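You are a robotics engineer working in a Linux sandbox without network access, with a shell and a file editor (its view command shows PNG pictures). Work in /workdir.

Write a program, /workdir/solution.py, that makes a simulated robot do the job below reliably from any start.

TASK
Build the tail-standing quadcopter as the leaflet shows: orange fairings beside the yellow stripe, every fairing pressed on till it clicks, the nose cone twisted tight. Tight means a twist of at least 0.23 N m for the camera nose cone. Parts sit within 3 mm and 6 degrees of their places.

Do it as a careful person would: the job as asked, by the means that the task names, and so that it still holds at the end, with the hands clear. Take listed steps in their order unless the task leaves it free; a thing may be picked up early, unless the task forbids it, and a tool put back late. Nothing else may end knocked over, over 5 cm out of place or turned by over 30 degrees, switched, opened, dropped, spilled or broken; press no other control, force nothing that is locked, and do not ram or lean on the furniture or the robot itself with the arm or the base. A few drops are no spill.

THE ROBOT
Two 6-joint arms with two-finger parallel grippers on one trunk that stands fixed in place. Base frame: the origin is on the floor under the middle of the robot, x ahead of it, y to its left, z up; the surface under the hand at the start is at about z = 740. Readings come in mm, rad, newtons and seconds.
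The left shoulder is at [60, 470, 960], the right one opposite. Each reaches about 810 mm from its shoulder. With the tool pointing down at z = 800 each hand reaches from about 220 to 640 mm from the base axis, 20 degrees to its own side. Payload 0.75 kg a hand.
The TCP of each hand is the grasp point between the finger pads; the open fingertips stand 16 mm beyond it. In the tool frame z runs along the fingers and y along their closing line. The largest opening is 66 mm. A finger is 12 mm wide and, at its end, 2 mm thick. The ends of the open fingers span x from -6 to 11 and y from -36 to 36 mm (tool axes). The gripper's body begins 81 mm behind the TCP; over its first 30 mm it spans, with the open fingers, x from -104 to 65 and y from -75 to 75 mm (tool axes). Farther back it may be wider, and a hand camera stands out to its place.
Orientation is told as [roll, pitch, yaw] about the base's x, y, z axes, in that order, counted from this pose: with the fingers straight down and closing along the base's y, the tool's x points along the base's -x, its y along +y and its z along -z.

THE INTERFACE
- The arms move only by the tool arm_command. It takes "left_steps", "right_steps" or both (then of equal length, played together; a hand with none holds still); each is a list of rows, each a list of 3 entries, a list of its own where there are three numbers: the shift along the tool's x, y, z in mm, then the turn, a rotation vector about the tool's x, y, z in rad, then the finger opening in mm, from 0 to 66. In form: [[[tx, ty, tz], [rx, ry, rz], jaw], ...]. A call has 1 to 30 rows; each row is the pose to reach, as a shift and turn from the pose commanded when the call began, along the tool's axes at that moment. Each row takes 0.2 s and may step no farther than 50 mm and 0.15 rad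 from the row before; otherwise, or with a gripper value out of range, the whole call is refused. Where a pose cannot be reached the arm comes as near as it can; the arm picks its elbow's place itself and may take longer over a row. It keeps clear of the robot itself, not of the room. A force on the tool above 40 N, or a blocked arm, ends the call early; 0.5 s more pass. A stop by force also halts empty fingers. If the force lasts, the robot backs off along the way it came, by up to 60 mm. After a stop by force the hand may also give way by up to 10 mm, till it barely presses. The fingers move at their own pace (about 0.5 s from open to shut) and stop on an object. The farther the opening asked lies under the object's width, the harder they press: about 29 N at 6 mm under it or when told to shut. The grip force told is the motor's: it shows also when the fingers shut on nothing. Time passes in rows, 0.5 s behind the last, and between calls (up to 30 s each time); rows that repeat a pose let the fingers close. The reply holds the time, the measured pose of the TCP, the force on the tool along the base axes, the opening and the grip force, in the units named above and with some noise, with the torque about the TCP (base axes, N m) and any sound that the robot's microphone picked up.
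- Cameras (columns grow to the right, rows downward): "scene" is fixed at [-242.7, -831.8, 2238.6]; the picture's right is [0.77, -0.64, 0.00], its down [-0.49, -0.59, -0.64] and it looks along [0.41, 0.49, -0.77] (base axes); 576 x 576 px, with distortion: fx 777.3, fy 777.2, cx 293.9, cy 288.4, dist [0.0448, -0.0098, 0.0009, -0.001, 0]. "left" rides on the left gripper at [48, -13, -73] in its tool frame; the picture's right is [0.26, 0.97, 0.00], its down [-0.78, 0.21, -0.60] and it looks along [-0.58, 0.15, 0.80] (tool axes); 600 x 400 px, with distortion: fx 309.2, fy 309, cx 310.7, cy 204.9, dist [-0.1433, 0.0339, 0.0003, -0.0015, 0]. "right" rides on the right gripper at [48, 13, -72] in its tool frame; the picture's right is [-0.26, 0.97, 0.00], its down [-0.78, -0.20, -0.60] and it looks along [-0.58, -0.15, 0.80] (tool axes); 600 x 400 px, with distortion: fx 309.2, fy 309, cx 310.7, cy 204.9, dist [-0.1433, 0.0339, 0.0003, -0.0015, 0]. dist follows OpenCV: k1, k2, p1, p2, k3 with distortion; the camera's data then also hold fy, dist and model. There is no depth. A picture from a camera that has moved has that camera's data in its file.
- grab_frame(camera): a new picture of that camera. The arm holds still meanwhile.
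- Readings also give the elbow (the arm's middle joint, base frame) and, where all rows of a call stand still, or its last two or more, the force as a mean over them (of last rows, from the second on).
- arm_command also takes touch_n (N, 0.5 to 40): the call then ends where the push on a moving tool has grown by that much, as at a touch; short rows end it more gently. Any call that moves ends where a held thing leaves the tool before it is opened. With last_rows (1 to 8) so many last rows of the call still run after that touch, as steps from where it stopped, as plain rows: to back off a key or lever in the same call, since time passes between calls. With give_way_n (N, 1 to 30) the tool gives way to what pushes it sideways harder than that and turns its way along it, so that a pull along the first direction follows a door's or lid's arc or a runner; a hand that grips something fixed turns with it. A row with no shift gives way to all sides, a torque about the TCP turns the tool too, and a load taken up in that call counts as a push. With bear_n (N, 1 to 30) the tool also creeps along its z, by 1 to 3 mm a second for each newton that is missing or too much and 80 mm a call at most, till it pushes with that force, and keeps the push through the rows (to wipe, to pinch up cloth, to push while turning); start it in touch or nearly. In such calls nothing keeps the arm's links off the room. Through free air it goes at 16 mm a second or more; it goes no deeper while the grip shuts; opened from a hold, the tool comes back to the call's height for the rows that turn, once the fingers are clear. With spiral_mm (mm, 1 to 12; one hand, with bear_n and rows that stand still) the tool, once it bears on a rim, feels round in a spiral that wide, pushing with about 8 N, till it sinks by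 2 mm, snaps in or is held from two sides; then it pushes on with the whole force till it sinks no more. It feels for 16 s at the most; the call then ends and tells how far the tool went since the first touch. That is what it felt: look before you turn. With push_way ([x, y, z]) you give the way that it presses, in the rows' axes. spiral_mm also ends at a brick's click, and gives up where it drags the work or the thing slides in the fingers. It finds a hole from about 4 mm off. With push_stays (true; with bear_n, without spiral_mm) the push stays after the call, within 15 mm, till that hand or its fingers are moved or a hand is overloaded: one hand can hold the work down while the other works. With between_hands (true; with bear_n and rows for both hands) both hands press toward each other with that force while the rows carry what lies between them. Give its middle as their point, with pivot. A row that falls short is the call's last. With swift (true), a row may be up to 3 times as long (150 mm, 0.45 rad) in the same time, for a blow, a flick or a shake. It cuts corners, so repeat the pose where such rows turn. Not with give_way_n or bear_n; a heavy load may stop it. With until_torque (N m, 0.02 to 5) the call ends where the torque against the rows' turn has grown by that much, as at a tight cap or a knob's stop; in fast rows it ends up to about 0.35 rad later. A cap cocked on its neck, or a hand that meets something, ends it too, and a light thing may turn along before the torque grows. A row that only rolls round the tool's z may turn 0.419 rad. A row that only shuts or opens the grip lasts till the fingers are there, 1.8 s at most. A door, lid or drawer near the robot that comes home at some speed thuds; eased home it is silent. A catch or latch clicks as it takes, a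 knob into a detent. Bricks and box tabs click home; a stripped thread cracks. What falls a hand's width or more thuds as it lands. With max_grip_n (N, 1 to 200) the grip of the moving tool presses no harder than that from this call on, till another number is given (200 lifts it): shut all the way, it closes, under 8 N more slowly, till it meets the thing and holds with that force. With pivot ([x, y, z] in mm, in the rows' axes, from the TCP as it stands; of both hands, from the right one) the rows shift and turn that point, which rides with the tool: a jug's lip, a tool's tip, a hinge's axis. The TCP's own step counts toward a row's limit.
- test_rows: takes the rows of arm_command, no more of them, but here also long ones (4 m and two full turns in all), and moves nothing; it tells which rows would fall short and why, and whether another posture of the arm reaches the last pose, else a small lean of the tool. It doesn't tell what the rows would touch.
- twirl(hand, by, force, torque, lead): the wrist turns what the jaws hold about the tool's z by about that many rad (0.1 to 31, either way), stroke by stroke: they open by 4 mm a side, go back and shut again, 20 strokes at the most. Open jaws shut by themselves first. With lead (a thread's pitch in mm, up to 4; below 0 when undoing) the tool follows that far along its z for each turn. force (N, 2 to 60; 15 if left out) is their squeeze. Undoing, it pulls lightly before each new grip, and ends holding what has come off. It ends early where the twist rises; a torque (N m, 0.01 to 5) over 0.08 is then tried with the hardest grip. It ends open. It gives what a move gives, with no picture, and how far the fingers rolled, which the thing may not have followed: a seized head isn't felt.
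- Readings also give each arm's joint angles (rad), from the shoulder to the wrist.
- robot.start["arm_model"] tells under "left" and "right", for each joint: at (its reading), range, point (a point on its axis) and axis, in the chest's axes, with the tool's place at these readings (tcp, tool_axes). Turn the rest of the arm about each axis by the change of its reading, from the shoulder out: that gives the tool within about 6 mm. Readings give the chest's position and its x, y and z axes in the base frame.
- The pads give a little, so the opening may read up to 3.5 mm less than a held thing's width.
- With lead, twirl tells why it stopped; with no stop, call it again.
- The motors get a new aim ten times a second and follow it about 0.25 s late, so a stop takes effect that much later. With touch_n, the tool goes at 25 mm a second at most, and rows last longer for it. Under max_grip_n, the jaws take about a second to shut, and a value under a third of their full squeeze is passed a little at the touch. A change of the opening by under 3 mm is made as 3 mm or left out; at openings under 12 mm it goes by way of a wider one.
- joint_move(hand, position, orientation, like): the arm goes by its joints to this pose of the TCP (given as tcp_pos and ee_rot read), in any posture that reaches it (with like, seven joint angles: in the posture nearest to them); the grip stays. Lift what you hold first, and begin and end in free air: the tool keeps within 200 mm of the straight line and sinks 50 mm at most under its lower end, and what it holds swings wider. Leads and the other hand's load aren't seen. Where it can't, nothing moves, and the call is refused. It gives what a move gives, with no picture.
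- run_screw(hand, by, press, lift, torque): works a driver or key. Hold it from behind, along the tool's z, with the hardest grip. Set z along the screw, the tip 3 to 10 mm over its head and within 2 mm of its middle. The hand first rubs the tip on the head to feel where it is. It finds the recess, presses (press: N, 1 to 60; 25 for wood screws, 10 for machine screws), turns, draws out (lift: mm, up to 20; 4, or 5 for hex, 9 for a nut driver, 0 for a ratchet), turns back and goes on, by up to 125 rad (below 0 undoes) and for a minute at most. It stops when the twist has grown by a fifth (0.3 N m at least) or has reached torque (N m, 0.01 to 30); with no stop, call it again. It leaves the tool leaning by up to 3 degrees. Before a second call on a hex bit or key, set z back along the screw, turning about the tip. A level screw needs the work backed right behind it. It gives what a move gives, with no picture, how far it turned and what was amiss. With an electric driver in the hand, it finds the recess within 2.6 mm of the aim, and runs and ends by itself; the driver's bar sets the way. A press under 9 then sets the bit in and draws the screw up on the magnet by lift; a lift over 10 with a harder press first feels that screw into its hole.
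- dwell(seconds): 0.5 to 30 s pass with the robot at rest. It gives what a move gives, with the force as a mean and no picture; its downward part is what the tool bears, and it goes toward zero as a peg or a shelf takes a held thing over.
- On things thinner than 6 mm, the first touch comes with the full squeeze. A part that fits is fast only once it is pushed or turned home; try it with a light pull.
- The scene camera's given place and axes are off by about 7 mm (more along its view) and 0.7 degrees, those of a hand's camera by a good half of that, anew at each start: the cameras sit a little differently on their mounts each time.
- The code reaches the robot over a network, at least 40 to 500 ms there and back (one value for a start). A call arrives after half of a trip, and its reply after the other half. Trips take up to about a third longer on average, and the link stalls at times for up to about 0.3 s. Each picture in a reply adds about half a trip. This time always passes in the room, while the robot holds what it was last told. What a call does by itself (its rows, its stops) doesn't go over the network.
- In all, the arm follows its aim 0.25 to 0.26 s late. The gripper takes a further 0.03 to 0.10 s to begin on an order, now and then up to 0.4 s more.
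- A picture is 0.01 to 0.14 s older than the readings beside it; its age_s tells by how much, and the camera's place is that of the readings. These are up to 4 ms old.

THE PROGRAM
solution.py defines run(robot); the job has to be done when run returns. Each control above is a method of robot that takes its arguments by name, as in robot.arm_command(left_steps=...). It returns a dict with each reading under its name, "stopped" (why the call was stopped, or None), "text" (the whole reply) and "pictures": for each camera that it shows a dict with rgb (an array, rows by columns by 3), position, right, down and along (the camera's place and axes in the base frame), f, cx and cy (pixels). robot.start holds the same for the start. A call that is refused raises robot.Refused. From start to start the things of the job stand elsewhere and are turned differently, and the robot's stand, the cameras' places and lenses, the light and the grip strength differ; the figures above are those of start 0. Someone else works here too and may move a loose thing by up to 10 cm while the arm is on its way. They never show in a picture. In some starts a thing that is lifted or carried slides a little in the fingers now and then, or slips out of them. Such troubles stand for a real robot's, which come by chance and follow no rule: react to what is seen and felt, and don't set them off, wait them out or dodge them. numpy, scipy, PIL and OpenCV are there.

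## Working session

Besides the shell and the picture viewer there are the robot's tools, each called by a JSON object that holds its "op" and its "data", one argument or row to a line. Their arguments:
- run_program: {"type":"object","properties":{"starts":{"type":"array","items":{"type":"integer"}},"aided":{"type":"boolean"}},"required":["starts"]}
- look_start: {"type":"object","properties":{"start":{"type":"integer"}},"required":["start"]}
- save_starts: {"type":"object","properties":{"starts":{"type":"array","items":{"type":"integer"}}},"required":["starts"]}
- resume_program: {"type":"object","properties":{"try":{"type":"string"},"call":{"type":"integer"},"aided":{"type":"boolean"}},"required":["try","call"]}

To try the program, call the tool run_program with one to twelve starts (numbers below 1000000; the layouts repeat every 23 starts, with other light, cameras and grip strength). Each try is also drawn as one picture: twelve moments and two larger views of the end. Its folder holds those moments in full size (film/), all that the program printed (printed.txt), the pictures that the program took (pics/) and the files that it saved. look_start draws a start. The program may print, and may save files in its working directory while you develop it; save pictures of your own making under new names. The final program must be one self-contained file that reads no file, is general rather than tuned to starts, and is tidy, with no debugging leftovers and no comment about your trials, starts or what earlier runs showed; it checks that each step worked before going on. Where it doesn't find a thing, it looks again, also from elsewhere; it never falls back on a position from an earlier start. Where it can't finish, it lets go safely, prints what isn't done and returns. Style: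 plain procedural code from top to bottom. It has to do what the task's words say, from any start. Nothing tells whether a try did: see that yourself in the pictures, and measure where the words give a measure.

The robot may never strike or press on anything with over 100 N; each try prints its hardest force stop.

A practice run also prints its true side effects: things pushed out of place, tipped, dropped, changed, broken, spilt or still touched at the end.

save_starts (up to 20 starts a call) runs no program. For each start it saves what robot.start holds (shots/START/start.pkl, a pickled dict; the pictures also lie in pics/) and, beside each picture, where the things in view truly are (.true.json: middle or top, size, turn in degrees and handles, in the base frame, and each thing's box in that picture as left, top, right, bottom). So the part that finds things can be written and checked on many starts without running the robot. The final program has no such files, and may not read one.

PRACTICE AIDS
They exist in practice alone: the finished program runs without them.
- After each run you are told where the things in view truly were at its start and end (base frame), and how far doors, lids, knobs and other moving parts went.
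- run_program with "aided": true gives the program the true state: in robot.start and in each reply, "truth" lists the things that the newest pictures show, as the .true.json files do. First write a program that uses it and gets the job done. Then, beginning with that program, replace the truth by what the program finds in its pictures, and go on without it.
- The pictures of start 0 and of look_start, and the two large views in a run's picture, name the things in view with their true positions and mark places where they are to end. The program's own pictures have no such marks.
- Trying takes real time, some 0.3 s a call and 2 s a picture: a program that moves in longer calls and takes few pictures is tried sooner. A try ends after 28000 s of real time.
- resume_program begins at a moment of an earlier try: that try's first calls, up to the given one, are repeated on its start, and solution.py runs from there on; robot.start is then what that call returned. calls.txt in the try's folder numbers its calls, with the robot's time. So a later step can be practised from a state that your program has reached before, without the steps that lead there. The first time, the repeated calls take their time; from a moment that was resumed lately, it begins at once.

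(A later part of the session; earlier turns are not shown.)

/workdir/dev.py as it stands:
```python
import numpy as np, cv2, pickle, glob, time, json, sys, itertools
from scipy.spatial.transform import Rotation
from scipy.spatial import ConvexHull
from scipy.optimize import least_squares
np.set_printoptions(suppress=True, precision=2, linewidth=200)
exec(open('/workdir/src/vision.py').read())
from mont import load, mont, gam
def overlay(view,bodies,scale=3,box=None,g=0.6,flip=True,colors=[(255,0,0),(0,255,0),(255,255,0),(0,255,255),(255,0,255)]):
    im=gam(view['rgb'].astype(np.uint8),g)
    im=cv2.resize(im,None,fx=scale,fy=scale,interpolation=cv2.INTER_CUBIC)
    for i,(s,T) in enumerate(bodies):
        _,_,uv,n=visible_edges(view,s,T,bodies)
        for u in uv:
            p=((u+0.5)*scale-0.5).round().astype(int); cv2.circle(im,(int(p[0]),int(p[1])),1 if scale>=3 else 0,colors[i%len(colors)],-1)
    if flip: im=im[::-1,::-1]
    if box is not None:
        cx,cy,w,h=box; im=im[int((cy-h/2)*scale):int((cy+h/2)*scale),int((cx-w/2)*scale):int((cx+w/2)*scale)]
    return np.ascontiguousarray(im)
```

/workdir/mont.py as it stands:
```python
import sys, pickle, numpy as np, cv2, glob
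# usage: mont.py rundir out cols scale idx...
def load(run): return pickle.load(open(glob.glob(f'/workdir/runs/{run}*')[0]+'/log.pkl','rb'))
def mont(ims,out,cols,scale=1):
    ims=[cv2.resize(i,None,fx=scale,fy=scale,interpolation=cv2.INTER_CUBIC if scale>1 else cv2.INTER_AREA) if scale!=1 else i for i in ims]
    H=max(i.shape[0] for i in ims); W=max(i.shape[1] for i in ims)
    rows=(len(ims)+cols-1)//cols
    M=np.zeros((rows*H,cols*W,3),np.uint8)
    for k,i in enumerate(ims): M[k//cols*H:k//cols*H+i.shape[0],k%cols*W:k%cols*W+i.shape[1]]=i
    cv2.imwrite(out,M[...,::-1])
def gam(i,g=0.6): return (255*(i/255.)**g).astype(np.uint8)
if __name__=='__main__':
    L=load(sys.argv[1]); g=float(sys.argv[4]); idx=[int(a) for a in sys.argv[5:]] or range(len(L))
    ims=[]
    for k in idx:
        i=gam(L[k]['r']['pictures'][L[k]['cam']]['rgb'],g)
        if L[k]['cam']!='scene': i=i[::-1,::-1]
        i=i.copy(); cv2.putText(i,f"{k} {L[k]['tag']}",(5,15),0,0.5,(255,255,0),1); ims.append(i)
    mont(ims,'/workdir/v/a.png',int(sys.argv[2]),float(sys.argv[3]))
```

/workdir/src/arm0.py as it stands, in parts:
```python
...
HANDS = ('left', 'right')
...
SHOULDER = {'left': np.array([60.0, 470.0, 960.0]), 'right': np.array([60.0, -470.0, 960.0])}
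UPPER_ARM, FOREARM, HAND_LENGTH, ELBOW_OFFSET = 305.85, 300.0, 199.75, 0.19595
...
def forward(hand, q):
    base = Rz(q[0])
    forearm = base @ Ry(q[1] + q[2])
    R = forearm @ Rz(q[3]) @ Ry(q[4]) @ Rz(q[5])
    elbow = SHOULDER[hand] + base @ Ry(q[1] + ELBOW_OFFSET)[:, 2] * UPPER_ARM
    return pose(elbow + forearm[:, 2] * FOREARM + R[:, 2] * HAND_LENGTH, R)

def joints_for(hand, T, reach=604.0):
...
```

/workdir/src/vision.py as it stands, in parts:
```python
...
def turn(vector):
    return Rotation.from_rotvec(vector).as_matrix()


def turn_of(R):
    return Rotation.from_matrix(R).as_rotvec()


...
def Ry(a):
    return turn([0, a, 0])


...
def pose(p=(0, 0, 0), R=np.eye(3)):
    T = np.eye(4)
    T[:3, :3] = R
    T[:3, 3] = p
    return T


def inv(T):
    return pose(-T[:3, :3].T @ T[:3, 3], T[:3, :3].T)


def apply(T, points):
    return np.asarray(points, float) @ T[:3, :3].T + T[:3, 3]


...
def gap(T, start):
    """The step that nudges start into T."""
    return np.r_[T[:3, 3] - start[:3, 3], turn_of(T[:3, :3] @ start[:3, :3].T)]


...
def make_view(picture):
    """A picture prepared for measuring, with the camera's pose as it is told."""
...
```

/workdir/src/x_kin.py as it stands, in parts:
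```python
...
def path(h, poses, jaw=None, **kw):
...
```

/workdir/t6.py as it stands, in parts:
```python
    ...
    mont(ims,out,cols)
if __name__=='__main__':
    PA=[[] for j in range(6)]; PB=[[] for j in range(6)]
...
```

```bash
cd /workdir && cat > k2.py <<'EOF'
from t6 import *
D=pickle.load(open('k1.pkl','rb'))
def frames(hand,q,tilt=None,d=np.zeros(3)):
    # chain with optional extra small pose errors before each joint
    T=pose(SHOULDER[hand]); 
    seq=[(pose(),Rz),(pose(),Ry),(pose(Ry(ELBOW_OFFSET)[:,2]*UPPER_ARM),Ry),(pose((0,0,FOREARM-100)),Rz),(pose((0,0,100)),Ry),(pose((0,0,HAND_LENGTH-104.7)),Rz)]
    F=[]
    for j,(A,R) in enumerate(seq):
        T=T@A
        if tilt is not None: T=T@pose(tilt[j,:3],turn(tilt[j,3:]))
        F.append(T); T=T@pose(R=R(q[j]))
    return T@pose((0,0,104.7)),F
AX=[2,1,1,2,1,2]
def torques(hand,q):
    T,F=frames(hand,q)
    masses=[(0.8,(F[1][:3,3]+F[2][:3,3])/2,1),(0.32,(F[2][:3,3]+F[3][:3,3])/2,2),(0.41,(F[3][:3,3]+F[4][:3,3])/2,3),(0.12,(F[4][:3,3]+F[5][:3,3])/2,4),(0.6,apply(T,[10,0,-90]),5)]
    return np.array([sum(np.cross(p-F[j][:3,3],[0,0,-9.81*m/1000])@F[j][:3,AX[j]] for m,p,k in masses if k>=j) for j in range(6)])
def model(x,e,terms):
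    h=e['h']; q=e['qq']; o=0; dq=np.zeros(6); tilt=np.zeros((6,6)); mount=np.zeros(6); B=e['B']
    for t in terms:
        n=N[t]; y=x[o:o+n]; o+=n
        if t=='off': dq=dq+y
        if t=='sag': dq=dq+y*e['tau']
        if t=='gain': dq=dq+y*(q-QM[h])
        if t=='mount': mount=y
        if t=='base': tilt[0]+=y
        if t=='link': tilt+=y.reshape(6,6)
        if t=='sin': dq=dq+y[:6]*np.sin(q)+y[6:]*np.cos(q)
        if t=='bl': dq=dq+y*np.tanh(e['tau']/0.05)
        if t=='dir': dq=dq+y*e['dir']
    T,_=frames(h,q+dq,tilt)
    return T@e['C']@pose(mount[:3],turn(mount[3:]))
N=dict(off=6,sag=6,gain=6,mount=6,base=6,link=36,sin=12,bl=6,dir=6)
SD=dict(off=[0.04]*6,sag=[0.01,0.01,0.01,0.05,0.05,0.05],gain=[0.02]*6,mount=[4]*3+[0.01]*3,base=[3]*3+[0.003]*3,link=([1]*3+[0.01]*3)*6,sin=[0.02]*12,bl=[0.02]*6,dir=[0.01]*6)
QM={'left':np.array([-0.7,0.4,1.3,0,1.0,0]),'right':np.array([0.7,0.4,1.3,0,1.0,0])}
def sets():
  for st in (0,3,10):
    for h in HANDS:
        E=[e for (s,i),e in D.items() if s==st and e['h']==h]
        prev=None
        for e in E:
            e['qq']=joints_for(h,e['tcp'],605.8); e['C']=inv(e['tcp'])@e['told']; e['tau']=torques(h,e['qq'])
            e['dir']=np.sign(e['qq']-prev) if prev is not None else np.zeros(6); prev=e['qq']
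        E=[e for e in E[:17] if e['share']>0.64 and e['count']>400]
        yield st,h,E
def fit(E,terms):
    sd=np.concatenate([SD[t] for t in terms])
    def res(x,raw=False):
        r=[]
        for e in E:
            C=model(x*sd,e,terms); top=pose(e['B'][:3,3]+[0,0,120])
            g=gap(C@inv(e['cam'])@top,top); r.append(g if raw else g/np.repeat([0.4,0.003],3))
        return np.array(r) if raw else np.r_[np.concatenate(r),x]
    s=least_squares(res,np.zeros(len(sd)),method='lm'); return s.x*sd,res(s.x,True),s.cost
if __name__=='__main__':
  for terms in [['off','mount'],['off','mount','base'],['off','mount','base','sag'],['off','mount','base','gain'],['off','mount','base','bl'],['off','mount','base','dir'],['off','mount','base','sin'],['off','mount','link']]:
    print(terms)
    for st,h,E in sets():
        x,r,c=fit(E,terms); print('  ',st,h,len(E),'cost %.0f'%c,np.sqrt((r[:,:3]**2).mean(0)),np.degrees(np.sqrt((r[:,3:]**2).mean(0))), np.degrees(x[:6]).round(1), np.degrees(x[18:24]).round(1))
EOF
python3 k2.py
```

```text
['off', 'mount']
   0 left 17 cost 42 [0.34 0.42 0.51] [0.1  0.14 0.11] [-0.2 -0.4  0.5  0.  -1.1  3. ] []
   0 right 16 cost 21 [0.24 0.23 0.22] [0.14 0.13 0.08] [ 0.4  0.   0.2 -0.8 -0.7  0.3] []
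   3 left 10 cost 34 [0.53 0.43 0.42] [0.13 0.15 0.14] [ 1.3 -0.2  0.7 -4.  -1.4  1.8] []
   3 right 14 cost 25 [0.22 0.41 0.39] [0.11 0.12 0.09] [ 0.9 -0.1  0.2 -1.6 -1.  -0.9] []
   10 left 13 cost 34 [0.31 0.35 0.31] [0.13 0.21 0.13] [-2.3  0.2 -0.3  5.4 -1.6  1.1] []
   10 right 14 cost 38 [0.34 0.39 0.32] [0.17 0.19 0.12] [-2.1 -0.3  0.1  4.8  1.5 -0.2] []
['off', 'mount', 'base']
   0 left 17 cost 11 [0.2  0.17 0.26] [0.04 0.03 0.06] [-0.1  0.  -0.2  0.  -1.   3.1] []
   0 right 16 cost 10 [0.16 0.18 0.21] [0.03 0.05 0.05] [ 0.2  0.2  0.1 -0.7 -0.7  0.2] []
   3 left 10 cost 11 [0.18 0.16 0.14] [0.06 0.05 0.07] [ 1.4  0.1  0.2 -4.1 -1.6  1.9] []
   3 right 14 cost 6 [0.16 0.1  0.13] [0.03 0.03 0.05] [ 0.6  0.1 -0.3 -1.6 -0.9 -1.2] []
   10 left 13 cost 15 [0.21 0.19 0.21] [0.05 0.08 0.08] [-1.7  0.2 -0.5  5.3 -1.6  1.7] []
   10 right 14 cost 18 [0.21 0.24 0.32] [0.08 0.07 0.07] [-1.6 -0.3  0.4  4.8  1.4  0.1] []
['off', 'mount', 'base', 'sag']
   0 left 17 cost 10 [0.17 0.17 0.24] [0.04 0.03 0.06] [-0.  -0.4  0.1  0.  -1.   3.1] [ 0.   0.  -0.   0.1 -0.1  0.3]
   0 right 16 cost 9 [0.17 0.17 0.19] [0.04 0.04 0.05] [ 0.2  0.   0.1 -0.7 -0.7  0.2] [ 0.   0.   0.  -0.2 -0.2  0.1]
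   3 left 10 cost 10 [0.16 0.16 0.12] [0.04 0.03 0.07] [ 1.4 -0.1  0.5 -4.1 -1.5  1.9] [ 0.   0.  -0.1 -0.2 -0.4  0.1]
   3 right 14 cost 5 [0.16 0.11 0.13] [0.02 0.03 0.05] [ 0.6  0.1 -0.2 -1.6 -0.9 -1.2] [ 0.   0.  -0.   0.2  0.1  0.3]
   10 left 13 cost 14 [0.19 0.19 0.19] [0.05 0.06 0.08] [-1.7 -0.3  0.1  5.3 -1.6  1.7] [ 0.   0.  -0.1  0.3  0.1 -0.3]
   10 right 14 cost 16 [0.2  0.21 0.3 ] [0.06 0.06 0.06] [-1.6 -0.7  0.5  4.8  1.5  0.2] [ 0.   0.  -0.  -0.4 -0.3  0.6]
['off', 'mount', 'base', 'gain']
   0 left 17 cost 9 [0.16 0.16 0.23] [0.04 0.02 0.06] [-0.1 -0.1 -0.1  0.  -1.   3.1] [ 0.1  0.3  0.1 -0.   0.  -0. ]
   0 right 16 cost 8 [0.16 0.14 0.16] [0.04 0.04 0.03] [ 0.2 -0.1  0.2 -0.7 -0.6  0.2] [ 0.1  0.2  0.1  0.   0.1 -0.1]
   3 left 10 cost 9 [0.11 0.12 0.1 ] [0.06 0.04 0.08] [ 1.4 -0.   0.2 -4.2 -1.5  1.9] [ 0.1  0.1  0.1  0.1  0.3 -0. ]
   3 right 14 cost 5 [0.17 0.11 0.11] [0.02 0.03 0.05] [ 0.6  0.1 -0.3 -1.6 -0.9 -1.2] [ 0.1  0.1  0.1 -0.1 -0.  -0. ]
   10 left 13 cost 13 [0.15 0.19 0.18] [0.05 0.06 0.06] [-1.6  0.1 -0.4  5.3 -1.6  1.7] [ 0.   0.3  0.1 -0.1  0.1  0.1]
   10 right 14 cost 16 [0.18 0.24 0.29] [0.07 0.06 0.06] [-1.6 -0.6  0.4  4.8  1.5  0.2] [ 0.1  0.3  0.1  0.1  0.1 -0. ]
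['off', 'mount', 'base', 'bl']
   0 left 17 cost 11 [0.2  0.17 0.26] [0.04 0.03 0.06] [-0.1  0.  -0.1  0.  -0.7  3.1] [ 0.   0.  -0.   0.  -0.3  0. ]
   0 right 16 cost 9 [0.17 0.17 0.19] [0.03 0.05 0.05] [ 0.2  0.1  0.1 -0.7 -0.7  0.2] [ 0.  0.  0. -0. -0. -0.]
   3 left 10 cost 11 [0.18 0.16 0.14] [0.05 0.04 0.07] [ 1.4  0.1  0.1 -4.1 -1.3  1.9] [ 0.   0.   0.  -0.  -0.3 -0.1]
   3 right 14 cost 6 [0.16 0.1  0.14] [0.03 0.03 0.05] [ 0.6  0.1 -0.2 -1.6 -0.9 -1.2] [ 0.   0.  -0.1  0.   0.   0. ]
   10 left 13 cost 15 [0.21 0.2  0.22] [0.05 0.07 0.08] [-1.7  0.1 -0.3  5.3 -1.4  1.7] [ 0.   0.  -0.1  0.  -0.2 -0. ]
   10 right 14 cost 17 [0.22 0.19 0.32] [0.08 0.06 0.06] [-1.6 -0.2  0.2  4.7  1.5  0.2] [ 0.  -0.1  0.  -0.  -0.1  0. ]
['off', 'mount', 'base', 'dir']
   0 left 17 cost 10 [0.19 0.17 0.23] [0.04 0.03 0.06] [-0.1  0.  -0.2  0.  -1.   3.1] [-0.  0.  0. -0.  0. -0.]
   0 right 16 cost 9 [0.14 0.18 0.2 ] [0.04 0.04 0.05] [ 0.2  0.1  0.1 -0.7 -0.7  0.2] [-0.  0.  0.  0.  0. -0.]
   3 left 10 cost 10 [0.17 0.1  0.14] [0.06 0.05 0.06] [ 1.4  0.   0.2 -4.1 -1.6  1.8] [ 0. -0. -0.  0.  0.  0.]
   3 right 14 cost 6 [0.15 0.12 0.13] [0.03 0.03 0.05] [ 0.6  0.  -0.3 -1.6 -0.9 -1.2] [ 0.  0. -0.  0. -0.  0.]
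   10 left 13 cost 14 [0.19 0.21 0.2 ] [0.06 0.07 0.07] [-1.7  0.2 -0.5  5.3 -1.6  1.6] [-0.  0.  0. -0.  0.  0.]
   10 right 14 cost 17 [0.19 0.25 0.32] [0.08 0.06 0.06] [-1.6 -0.4  0.4  4.8  1.4  0.2] [ 0. -0. -0.  0. -0. -0.]
['off', 'mount', 'base', 'sin']
   0 left 17 cost 9 [0.17 0.15 0.21] [0.04 0.02 0.06] [ 0.1  0.4 -0.1 -0.  -1.1  3.1] [ 0.1 -0.   0.1 -0.1  0.1 -0. ]
   0 right 16 cost 7 [0.15 0.14 0.16] [0.04 0.04 0.03] [ 0.2  0.4 -0.  -0.7 -0.5  0.2] [ 0.1 -0.1  0.2  0.  -0.1 -0.1]
   3 left 10 cost 9 [0.1  0.13 0.08] [0.05 0.03 0.08] [ 0.9  0.1  0.4 -4.1 -1.6  2. ] [-0.4 -0.  -0.1  0.1  0.2 -0.1]
   3 right 14 cost 5 [0.16 0.11 0.1 ] [0.03 0.03 0.05] [ 0.3 -0.2 -0.3 -1.6 -0.8 -1.3] [ 0.2  0.2  0.  -0.1 -0.1 -0. ]
   10 left 13 cost 12 [0.15 0.19 0.17] [0.05 0.06 0.06] [-1.4  0.1 -0.5  5.1 -1.4  1.7] [ 0.1  0.3  0.2 -0.1 -0.1  0. ]
   10 right 14 cost 15 [0.16 0.23 0.26] [0.06 0.06 0.06] [-2.2 -1.   0.4  4.9  1.6  0.2] [ 0.5  0.5  0.1  0.1 -0.  -0. ]
['off', 'mount', 'link']
   0 left 17 cost 11 [0.19 0.19 0.22] [0.04 0.03 0.06] [-0.1  0.  -0.   0.  -0.6  2.8] [-38.6  -0.5  -1.5   0.1   0.   -0. ]
   0 right 16 cost 7 [0.15 0.14 0.18] [0.03 0.04 0.04] [ 0.3  0.3  0.  -0.6 -0.6  0.3] [-14.9   5.9 -13.1  -0.1   0.    0. ]
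   3 left 10 cost 9 [0.11 0.13 0.16] [0.05 0.04 0.07] [ 1.1  0.1  0.2 -3.8 -1.4  1.5] [-43.8   0.2 -15.8   0.2   0.    0.1]
   3 right 14 cost 7 [0.17 0.1  0.14] [0.04 0.06 0.07] [ 0.7  0.1 -0.3 -1.4 -0.7 -1. ] [-40.2   2.6  -7.    0.    0.    0. ]
   10 left 13 cost 18 [0.27 0.22 0.19] [0.07 0.1  0.08] [-1.8  0.  -0.3  4.7 -1.3  1.2] [-40.3 -18.9  10.5   0.2   0.   -0.1]
   10 right 14 cost 16 [0.21 0.15 0.3 ] [0.07 0.08 0.08] [-1.6 -0.1  0.4  4.1  1.2 -0.1] [ 19.6 -17.6   5.2   0.1  -0.   -0.1]
```

```bash
cd /workdir && cat > k3.py <<'EOF'
from k2 import *
SD['base']=[5]*3+[0.02]*3
for terms in [['off','mount','base']]:
    for st,h,E in sets():
        x,r,c=fit(E,terms); print('  ',st,h,len(E),'cost %.0f'%c,np.sqrt((r[:,:3]**2).mean(0)),'off',np.degrees(x[:6]).round(1),'mount',x[6:9].round(1),np.degrees(x[9:12]).round(1),'base',x[12:15].round(1),np.degrees(x[15:18]).round(2))
for st in (0,3,10):
    s=pickle.load(open(f'shots/{st}/start.pkl','rb')); print(s['chest position'],s['chest axes'],s['arm_model']['left']['point'][1],s['arm_model']['right']['point'][1])
for st,h,E in sets(): print(st,h,E[0]['C'][:3,3],np.degrees(turn_of(E[0]['C'][:3,:3])), np.array([e['C'][:3,3] for e in E]).std(0), np.degrees(np.array([turn_of(e['C'][:3,:3]) for e in E]).std(0)))
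EOF
python3 k3.py
```

```text
   0 left 17 cost 11 [0.2  0.17 0.26] off [-0.   0.  -0.2  0.  -1.   3.1] mount [-1.9 -0.8  1.4] [ 0.1 -0.1  0.2] base [-4.1  1.1  0.2] [ 0.    0.   -0.01]
   0 right 16 cost 7 [0.16 0.17 0.21] off [ 0.2  0.4  0.1 -0.7 -0.8  0.2] mount [-1.5 -2.1  3.3] [-0.4  0.3  0.2] base [-2.   1.3 -0.1] [ 0.01 -0.49  0.05]
   3 left 10 cost 8 [0.15 0.15 0.13] off [ 1.1  0.5  0.1 -4.2 -1.7  1.7] mount [2.8 4.7 2.4] [0.3 0.3 0.3] base [-5.5  3.6  1.6] [ 0.   -0.54  0.27]
   3 right 14 cost 5 [0.16 0.09 0.13] off [ 0.4 -0.  -0.3 -1.6 -0.9 -1.3] mount [ 2.  -0.5 -0.2] [-0.1  0.3  0.1] base [-5.   2.1 -0.7] [-0.08  0.17  0.1 ]
   10 left 13 cost 12 [0.18 0.19 0.22] off [-1.2 -0.3 -0.4  5.3 -1.6  1.8] mount [-1.1  2.2  1.9] [0.3 0.1 0.2] base [-6.7 -5.  -0.4] [ 0.25  0.46 -0.31]
   10 right 14 cost 15 [0.19 0.23 0.31] off [-1.3  0.4  0.3  4.8  1.4  0.2] mount [ 1.7  2.3 -1.9] [ 0.1 -0.  -0.1] base [ 5.2 -2.9 -0.2] [ 0.71 -0.48 -0.32]
[-0.1, 0.1, 960.0] [[1.0, 0.0, 0.0], [0.0, 1.0, 0.0], [0.0, 0.0, 1.0]] [60.0, 470.0, 0.0] [60.0, -470.0, 0.0]
[-0.2, -0.0, 960.0] [[1.0, 0.0, 0.0], [0.0, 1.0, 0.0], [0.0, 0.0, 1.0]] [60.0, 470.0, 0.0] [60.0, -470.0, 0.0]
[0.1, -0.1, 960.1] [[1.0, 0.0, 0.0], [0.0, 1.0, 0.0], [0.0, 0.0, 1.0]] [60.0, 470.0, 0.0] [60.0, -470.0, 0.0]
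0 left [ 48.74 -13.1  -72.07] [-31.16 -23.87  72.41] [0.31 0.23 0.23] [0.05 0.05 0.04]
0 right [ 47.73  12.33 -72.29] [-25.73 -33.33 100.71] [0.49 0.26 0.31] [0.06 0.06 0.04]
3 left [ 48.63 -13.27 -71.79] [-31.2  -23.96  72.37] [0.25 0.24 0.23] [0.03 0.04 0.03]
3 right [ 48.05  12.34 -72.59] [-25.61 -33.46 100.73] [0.34 0.27 0.15] [0.06 0.06 0.07]
10 left [ 49.06 -12.78 -72.02] [-31.23 -23.88  72.36] [0.34 0.26 0.19] [0.06 0.04 0.06]
10 right [ 48.31  11.77 -73.27] [-25.6  -33.24 100.67] [0.29 0.38 0.2 ] [0.1  0.05 0.04]
```

```bash
cd /workdir && cat > k3.py <<'EOF'
from k2 import *
import k2
for st in (0,3,10,1,2):
    s=pickle.load(open(f'shots/{st}/start.pkl','rb'))
    for h in HANDS:
        C=inv(rd(h,s))@make_view(s['pictures'][h])['told']; print(st,h,C[:3,3],np.degrees(turn_of(C[:3,:3])))
def sets2():
    for st,h,E in sets():
        C=np.mean([e['C'] for (s,i),e in D.items() if e['h']==h],0); C=pose(C[:3,3],Rotation.from_matrix(C[:3,:3]).as_matrix())
        for e in E: e['C']=C; e['qq']=joints_for(h,e['told']@inv(C),605.8)
        yield st,h,E
SD['base']=[5]*3+[0.02]*3
if __name__=='__main__':
  for terms in [['off','mount','base'],['off','mount','base','gain'],['off','mount','base','link']]:
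    for st,h,E in sets2():
        x,r,c=fit(E,terms); print('  ',st,h,len(E),'cost %.0f'%c,np.sqrt((r[:,:3]**2).mean(0)),np.degrees(np.sqrt((r[:,3:]**2).mean(0))),'off',np.degrees(x[:6]).round(1),'mount',x[6:9].round(1),np.degrees(x[9:12]).round(1),'base',x[12:15].round(1),np.degrees(x[15:18]).round(2))
EOF
python3 k3.py
```

```text
0 left [ 48.58 -13.14 -72.19] [-31.2  -23.89  72.36]
0 right [ 48.02  12.01 -72.89] [-25.7  -33.32 100.71]
3 left [ 48.33 -13.32 -71.57] [-31.19 -23.96  72.39]
3 right [ 47.95  11.98 -72.6 ] [-25.68 -33.42 100.77]
10 left [ 48.67 -12.99 -71.94] [-31.13 -23.88  72.38]
10 right [ 48.41  11.98 -72.63] [-25.66 -33.33 100.66]
1 left [ 47.69 -13.08 -71.59] [-31.18 -23.96  72.4 ]
1 right [ 47.82  12.99 -72.77] [-25.69 -33.35 100.8 ]
2 left [ 48.2  -13.   -71.57] [-31.19 -23.99  72.46]
2 right [ 47.43  12.73 -72.72] [-25.72 -33.35 100.8 ]Traceback (most recent call last):
  File "/workdir/k3.py", line 15, in <module>
    for st,h,E in sets2():
                  ~~~~~^^
  File "/workdir/k3.py", line 9, in sets2
    C=np.mean([e['C'] for (s,i),e in D.items() if e['h']==h],0); C=pose(C[:3,3],Rotation.from_matrix(C[:3,:3]).as_matrix())
               ~^^^^^
KeyError: 'C'
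```

```bash
cd /workdir && sed -i "s/C=np.mean(\[e\['C'\] for/C=np.mean([inv(e['tcp'])@e['told'] for/" k3.py && sed -i "s/^for st in (0,3,10,1,2):/for st in ():/" k3.py && python3 k3.py; python3 - <<'EOF'
import sys; sys.path.insert(0,'/workdir')
import os; os.chdir('/workdir')
from k2 import *
for h in HANDS:
    E=[e for (s,i),e in D.items() if e['h']==h]
    for name,f in [('tcp',lambda e:e['tcp']),('q',lambda e:forward(h,e['q']))]:
        C=np.array([gap(inv(f(e))@e['told'],pose(R=(inv(E[0]['tcp'])@E[0]['told'])[:3,:3])) for e in E]); print(h,name,C[:,:3].mean(0),C[:,:3].std(0),np.degrees(C[:,3:].std(0)))
    print(np.array([(joints_for(h,e['tcp'],605.8)-e['q'])*1000 for e in E]).std(0), np.array([(joints_for(h,e['tcp'],605.8)-e['q'])*1000 for e in E]).mean(0))
    Cm=np.mean([inv(e['tcp'])@e['told'] for e in E],0); print(Cm[:3,3],Rotation.from_matrix(Cm[:3,:3]).as_rotvec()*1000)
EOF
```

```text
   0 left 17 cost 11 [0.2  0.17 0.26] [0.04 0.03 0.06] off [-0.   0.  -0.2  0.  -1.   3.1] mount [-2.  -0.8  1.4] [ 0.1 -0.1  0.2] base [-4.1  1.1  0.2] [-0.   -0.01 -0.01]
   0 right 16 cost 7 [0.16 0.16 0.21] [0.03 0.04 0.05] off [ 0.2  0.5  0.1 -0.7 -0.7  0.2] mount [-1.5 -2.1  3.3] [-0.4  0.3  0.2] base [-2.   1.3 -0.1] [ 0.01 -0.49  0.05]
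   3 left 10 cost 8 [0.15 0.14 0.14] [0.04 0.02 0.07] off [ 1.1  0.5  0.1 -4.2 -1.7  1.7] mount [2.9 4.6 2.4] [0.3 0.3 0.3] base [-5.6  3.7  1.7] [-0.   -0.55  0.27]
   3 right 14 cost 5 [0.16 0.09 0.13] [0.02 0.02 0.05] off [ 0.4 -0.  -0.3 -1.6 -0.9 -1.3] mount [ 2.  -0.5 -0.2] [-0.1  0.3  0.1] base [-5.   2.1 -0.7] [-0.08  0.16  0.1 ]
   10 left 13 cost 12 [0.18 0.17 0.22] [0.05 0.04 0.07] off [-1.2 -0.3 -0.4  5.3 -1.6  1.8] mount [-1.2  2.3  1.8] [0.3 0.1 0.2] base [-6.6 -5.  -0.5] [ 0.26  0.46 -0.31]
   10 right 14 cost 14 [0.18 0.23 0.31] [0.07 0.04 0.05] off [-1.3  0.4  0.3  4.8  1.4  0.2] mount [ 1.7  2.3 -1.8] [ 0.1 -0.  -0.1] base [ 5.2 -3.  -0.2] [ 0.7  -0.47 -0.32]
   0 left 17 cost 9 [0.15 0.15 0.23] [0.04 0.03 0.06] off [-0.   0.  -0.1  0.  -1.   3.1] mount [-1.9 -1.1  1.8] [ 0.1 -0.1  0.2] base [-4.2  1.   0.2] [-0.05 -0.07 -0.01]
   0 right 16 cost 6 [0.16 0.13 0.17] [0.04 0.03 0.03] off [ 0.2 -0.   0.2 -0.7 -0.6  0.2] mount [-1.5 -2.2  3.5] [-0.4  0.3  0.2] base [-1.8  1.7 -1. ] [-0.18 -0.31  0.05]
   3 left 10 cost 7 [0.07 0.11 0.09] [0.04 0.02 0.07] off [ 1.1  0.4  0.1 -4.2 -1.6  1.7] mount [2.9 4.5 2.3] [0.3 0.3 0.3] base [-5.3  3.5  1.2] [ 0.02 -0.54  0.28]
   3 right 14 cost 4 [0.16 0.09 0.1 ] [0.03 0.03 0.05] off [ 0.4 -0.1 -0.5 -1.6 -0.8 -1.3] mount [ 2.  -0.7  0. ] [-0.1  0.3  0.1] base [-5.4  1.8 -0.5] [-0.16  0.25  0.1 ]
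   10 left 13 cost 10 [0.13 0.16 0.2 ] [0.05 0.03 0.05] off [-1.2 -0.2 -0.4  5.3 -1.6  1.8] mount [-1.2  2.1  2. ] [0.3 0.1 0.2] base [-6.6 -5.1 -0.5] [ 0.18  0.34 -0.3 ]
   10 right 14 cost 13 [0.16 0.2  0.29] [0.07 0.05 0.05] off [-1.3  0.1  0.5  4.7  1.4  0.2] mount [ 1.6  1.7 -1.1] [ 0.1 -0.  -0.1] base [ 5.5 -2.7 -0.4] [ 0.76 -0.5  -0.32]
   0 left 17 cost 9 [0.16 0.15 0.22] [0.03 0.03 0.06] off [-0.   0.1 -0.1  0.1 -0.8  2.9] mount [-2.  -0.9  1.4] [ 0.1 -0.1  0.2] base [-4.2  1.2  0.9] [ 0.07 -0.   -0.  ]
   0 right 16 cost 6 [0.14 0.12 0.17] [0.02 0.04 0.04] off [ 0.1  0.4 -0.  -0.6 -0.7  0.2] mount [-1.5 -2.   3.2] [-0.5  0.3  0.2] base [-2.4  0.9 -0.9] [ 0.04 -0.32  0.03]
   3 left 10 cost 6 [0.07 0.09 0.11] [0.03 0.02 0.06] off [ 0.9  0.4 -0.  -3.7 -1.5  1.5] mount [3.  4.3 2.4] [0.2 0.3 0.3] base [-4.2  3.8  0.2] [ 0.04 -0.51  0.22]
   3 right 14 cost 4 [0.13 0.07 0.1 ] [0.02 0.03 0.05] off [ 0.3  0.  -0.4 -1.4 -0.7 -1.2] mount [ 2.  -0.2 -0.6] [-0.1  0.3  0.1] base [-5.   2.2 -0.4] [-0.12  0.14  0.09]
   10 left 13 cost 10 [0.15 0.14 0.2 ] [0.04 0.04 0.05] off [-1.1 -0.3 -0.3  4.7 -1.4  1.6] mount [-1.2  1.9  2.2] [0.3 0.1 0.2] base [-6.7 -4.1  0.5] [ 0.28  0.37 -0.27]
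   10 right 14 cost 11 [0.14 0.17 0.27] [0.06 0.05 0.05] off [-1.   0.2  0.4  4.1  1.3  0.2] mount [ 1.7  1.9 -1.1] [ 0.2 -0.  -0.1] base [ 3.9 -4.3  0.3] [ 0.55 -0.24 -0.26]
left tcp [ 48.58 -13.21 -71.85] [0.29 0.25 0.26] [0.07 0.06 0.06]
left q [ 48.57 -13.25 -71.75] [0.42 0.4  0.3 ] [0.06 0.06 0.08]
[0.72 0.82 1.34 1.95 1.38 2.29] [-0.    0.04  0.33  0.24 -0.86 -1.21]
[ 48.58 -13.21 -71.85] [-544.29 -417.82 1263.28]
right tcp [ 48.57  12.24 -72.92] [0.35 0.36 0.24] [0.07 0.06 0.05]
right q [ 48.55  12.3  -72.86] [0.43 0.43 0.36] [0.06 0.07 0.06]
[0.68 0.85 1.43 2.19 1.41 2.38] [ 0.04 -0.08  0.36 -0.52 -1.05  1.44]
[ 48.57  12.24 -72.92] [-448.68 -581.15 1758.76]
```

```bash
cd /workdir && cat > k4.py <<'EOF'
from k2 import *
SD['base']=[5]*3+[0.02]*3
for mode in ('tcp','told','mean'):
    for st,h,E in sets():
        C=np.mean([inv(e['tcp'])@e['told'] for (s,i),e in D.items() if e['h']==h],0); C=pose(C[:3,3],Rotation.from_matrix(C[:3,:3]).as_matrix())
        for e in E:
            a=joints_for(h,e['tcp'],605.8); b=joints_for(h,e['told']@inv(C),605.8)
            e['C']=C; e['qq']=dict(tcp=a,told=b,mean=(a+b)/2)[mode]
        x,r,c=fit(E,['off','mount','base']); print(mode,st,h,len(E),'cost %.0f'%c,np.sqrt((r[:,:3]**2).mean(0)),np.degrees(np.sqrt((r[:,3:]**2).mean(0))))
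EOF
python3 k4.py; python3 -c "
from dev import *
L=load('006_start0'); print({k:v for k,v in L[7]['r']['pictures']['left'].items() if k!='rgb'}); print(L[7]['state']); print(L[7]['r']['text'])"
```

```text
tcp 0 left 17 cost 9 [0.19 0.16 0.18] [0.05 0.04 0.06]
tcp 0 right 16 cost 9 [0.2  0.2  0.22] [0.04 0.04 0.05]
tcp 3 left 10 cost 9 [0.15 0.16 0.14] [0.05 0.05 0.06]
tcp 3 right 14 cost 7 [0.13 0.17 0.17] [0.06 0.05 0.07]
tcp 10 left 13 cost 19 [0.28 0.18 0.32] [0.09 0.07 0.08]
tcp 10 right 14 cost 19 [0.25 0.24 0.37] [0.08 0.06 0.08]
told 0 left 17 cost 11 [0.2  0.17 0.26] [0.04 0.03 0.06]
told 0 right 16 cost 7 [0.16 0.16 0.21] [0.03 0.04 0.05]
told 3 left 10 cost 8 [0.15 0.14 0.14] [0.04 0.02 0.07]
told 3 right 14 cost 5 [0.16 0.09 0.13] [0.02 0.02 0.05]
told 10 left 13 cost 12 [0.18 0.17 0.22] [0.05 0.04 0.07]
told 10 right 14 cost 14 [0.18 0.23 0.31] [0.07 0.04 0.05]
mean 0 left 17 cost 8 [0.18 0.13 0.19] [0.04 0.03 0.06]
mean 0 right 16 cost 7 [0.16 0.16 0.18] [0.03 0.03 0.04]
mean 3 left 10 cost 8 [0.15 0.14 0.11] [0.04 0.03 0.06]
mean 3 right 14 cost 4 [0.12 0.1  0.13] [0.03 0.03 0.05]
mean 10 left 13 cost 14 [0.22 0.17 0.25] [0.07 0.05 0.07]
mean 10 right 14 cost 15 [0.19 0.2  0.33] [0.08 0.05 0.06]
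{'position': array([423.5,  10.2, 993.9]), 'right': array([-0.11,  0.95, -0.28]), 'down': array([0.44, 0.3 , 0.84]), 'along': array([ 0.89, -0.03, -0.46]), 'f': 309.2, 'cx': 310.7, 'cy': 204.9, 'fy': 309.0, 'dist': array([-0.14,  0.03,  0.  , -0.  ,  0.  ]), 'model': 'radial', 'age_s': 0.028}
{'stopped': None, 'text': "clock: 20.8\nleft_tcp_pos: [500.6, 6.9, 951.5]\nleft_ee_rot: [-0.192, -0.482, -0.032]\nleft_wrist_force: [-10.1, 13.5, -2.3]\nleft_moment: [-0.09, -0.01, -0.08]\nleft_gripper_width: 66.0\nleft_grasp_force: 0.0\nleft_joint angles: [0.876, 0.756, 0.0, 0.855, -0.244, 1.072, 0.864]\nleft_elbow: [219.1, 278.9, 1136.9]\nright_tcp_pos: [327.4, -400.0, 1010.5]\nright_ee_rot: [0.011, -0.192, 0.342]\nright_wrist_force: [3.8, 0.9, 0.9]\nright_moment: [0.02, 0.08, -0.07]\nright_gripper_width: 66.0\nright_grasp_force: 0.1\nright_joint angles: [0.234, -0.38, 0.0, 2.133, 0.033, 1.201, -0.12]\nright_elbow: [4.9, -483.1, 1261.0]\nleft joints allow a turn about the tool's z of: [3.84, -2.094]\nchest position: [-0.1, 0.1, 960.0]\nchest axes: [[1.0, 0.0, 0.0], [0.0, 1.0, 0.0], [0.0, 0.0, 1.0]]", 'clock': 20.8, 'left_tcp_pos': [500.6, 6.9, 951.5], 'left_ee_rot': [-0.192, -0.482, -0.032], 'left_wrist_force': [-10.1, 13.5, -2.3], 'left_moment': [-0.09, -0.01, -0.08], 'left_gripper_width': 66.0, 'left_grasp_force': 0.0, 'left_joint angles': [0.876, 0.756, 0.0, 0.855, -0.244, 1.072, 0.864], 'left_elbow': [219.1, 278.9, 1136.9], 'right_tcp_pos': [327.4, -400.0, 1010.5], 'right_ee_rot': [0.011, -0.192, 0.342], 'right_wrist_force': [3.8, 0.9, 0.9], 'right_moment': [0.02, 0.08, -0.07], 'right_gripper_width': 66.0, 'right_grasp_force': 0.1, 'right_joint angles': [0.234, -0.38, 0.0, 2.133, 0.033, 1.201, -0.12], 'right_elbow': [4.9, -483.1, 1261.0], "left joints allow a turn about the tool's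 z of": [3.84, -2.094], 'chest position': [-0.1, 0.1, 960.0], 'chest axes': [[1.0, 0.0, 0.0], [0.0, 1.0, 0.0], [0.0, 0.0, 1.0]]}
taken
```

```bash
cd /workdir
python3 mont.py 006_start0 3 0.8 0.5 0 2 5 32 34 37; python3 - <<'EOF'
import json,glob
for s in list(range(0,23)):
    t=json.load(open(glob.glob(f'/workdir/shots/{s}/pics/*scene*.true.json')[0]))['things']
    print(s,[(x['name'],x['centre'],x['yaw']) for x in t if 'leaf' in x['name'] or 'jig' in x['name']])
print(set(x['name'] for x in t))
EOF
```

```text
0 []
1 []
2 []
3 []
4 []
5 []
6 []
7 []
8 []
9 []
10 []
11 []
12 []
13 []
14 []
15 []
16 []
17 []
18 []
19 []
20 []
21 []
22 []
{'striped fuselage', 'camera nose cone', 'blue battery', 'orange fairing', 'wing motor', 'white fairing', 'wing'}
```

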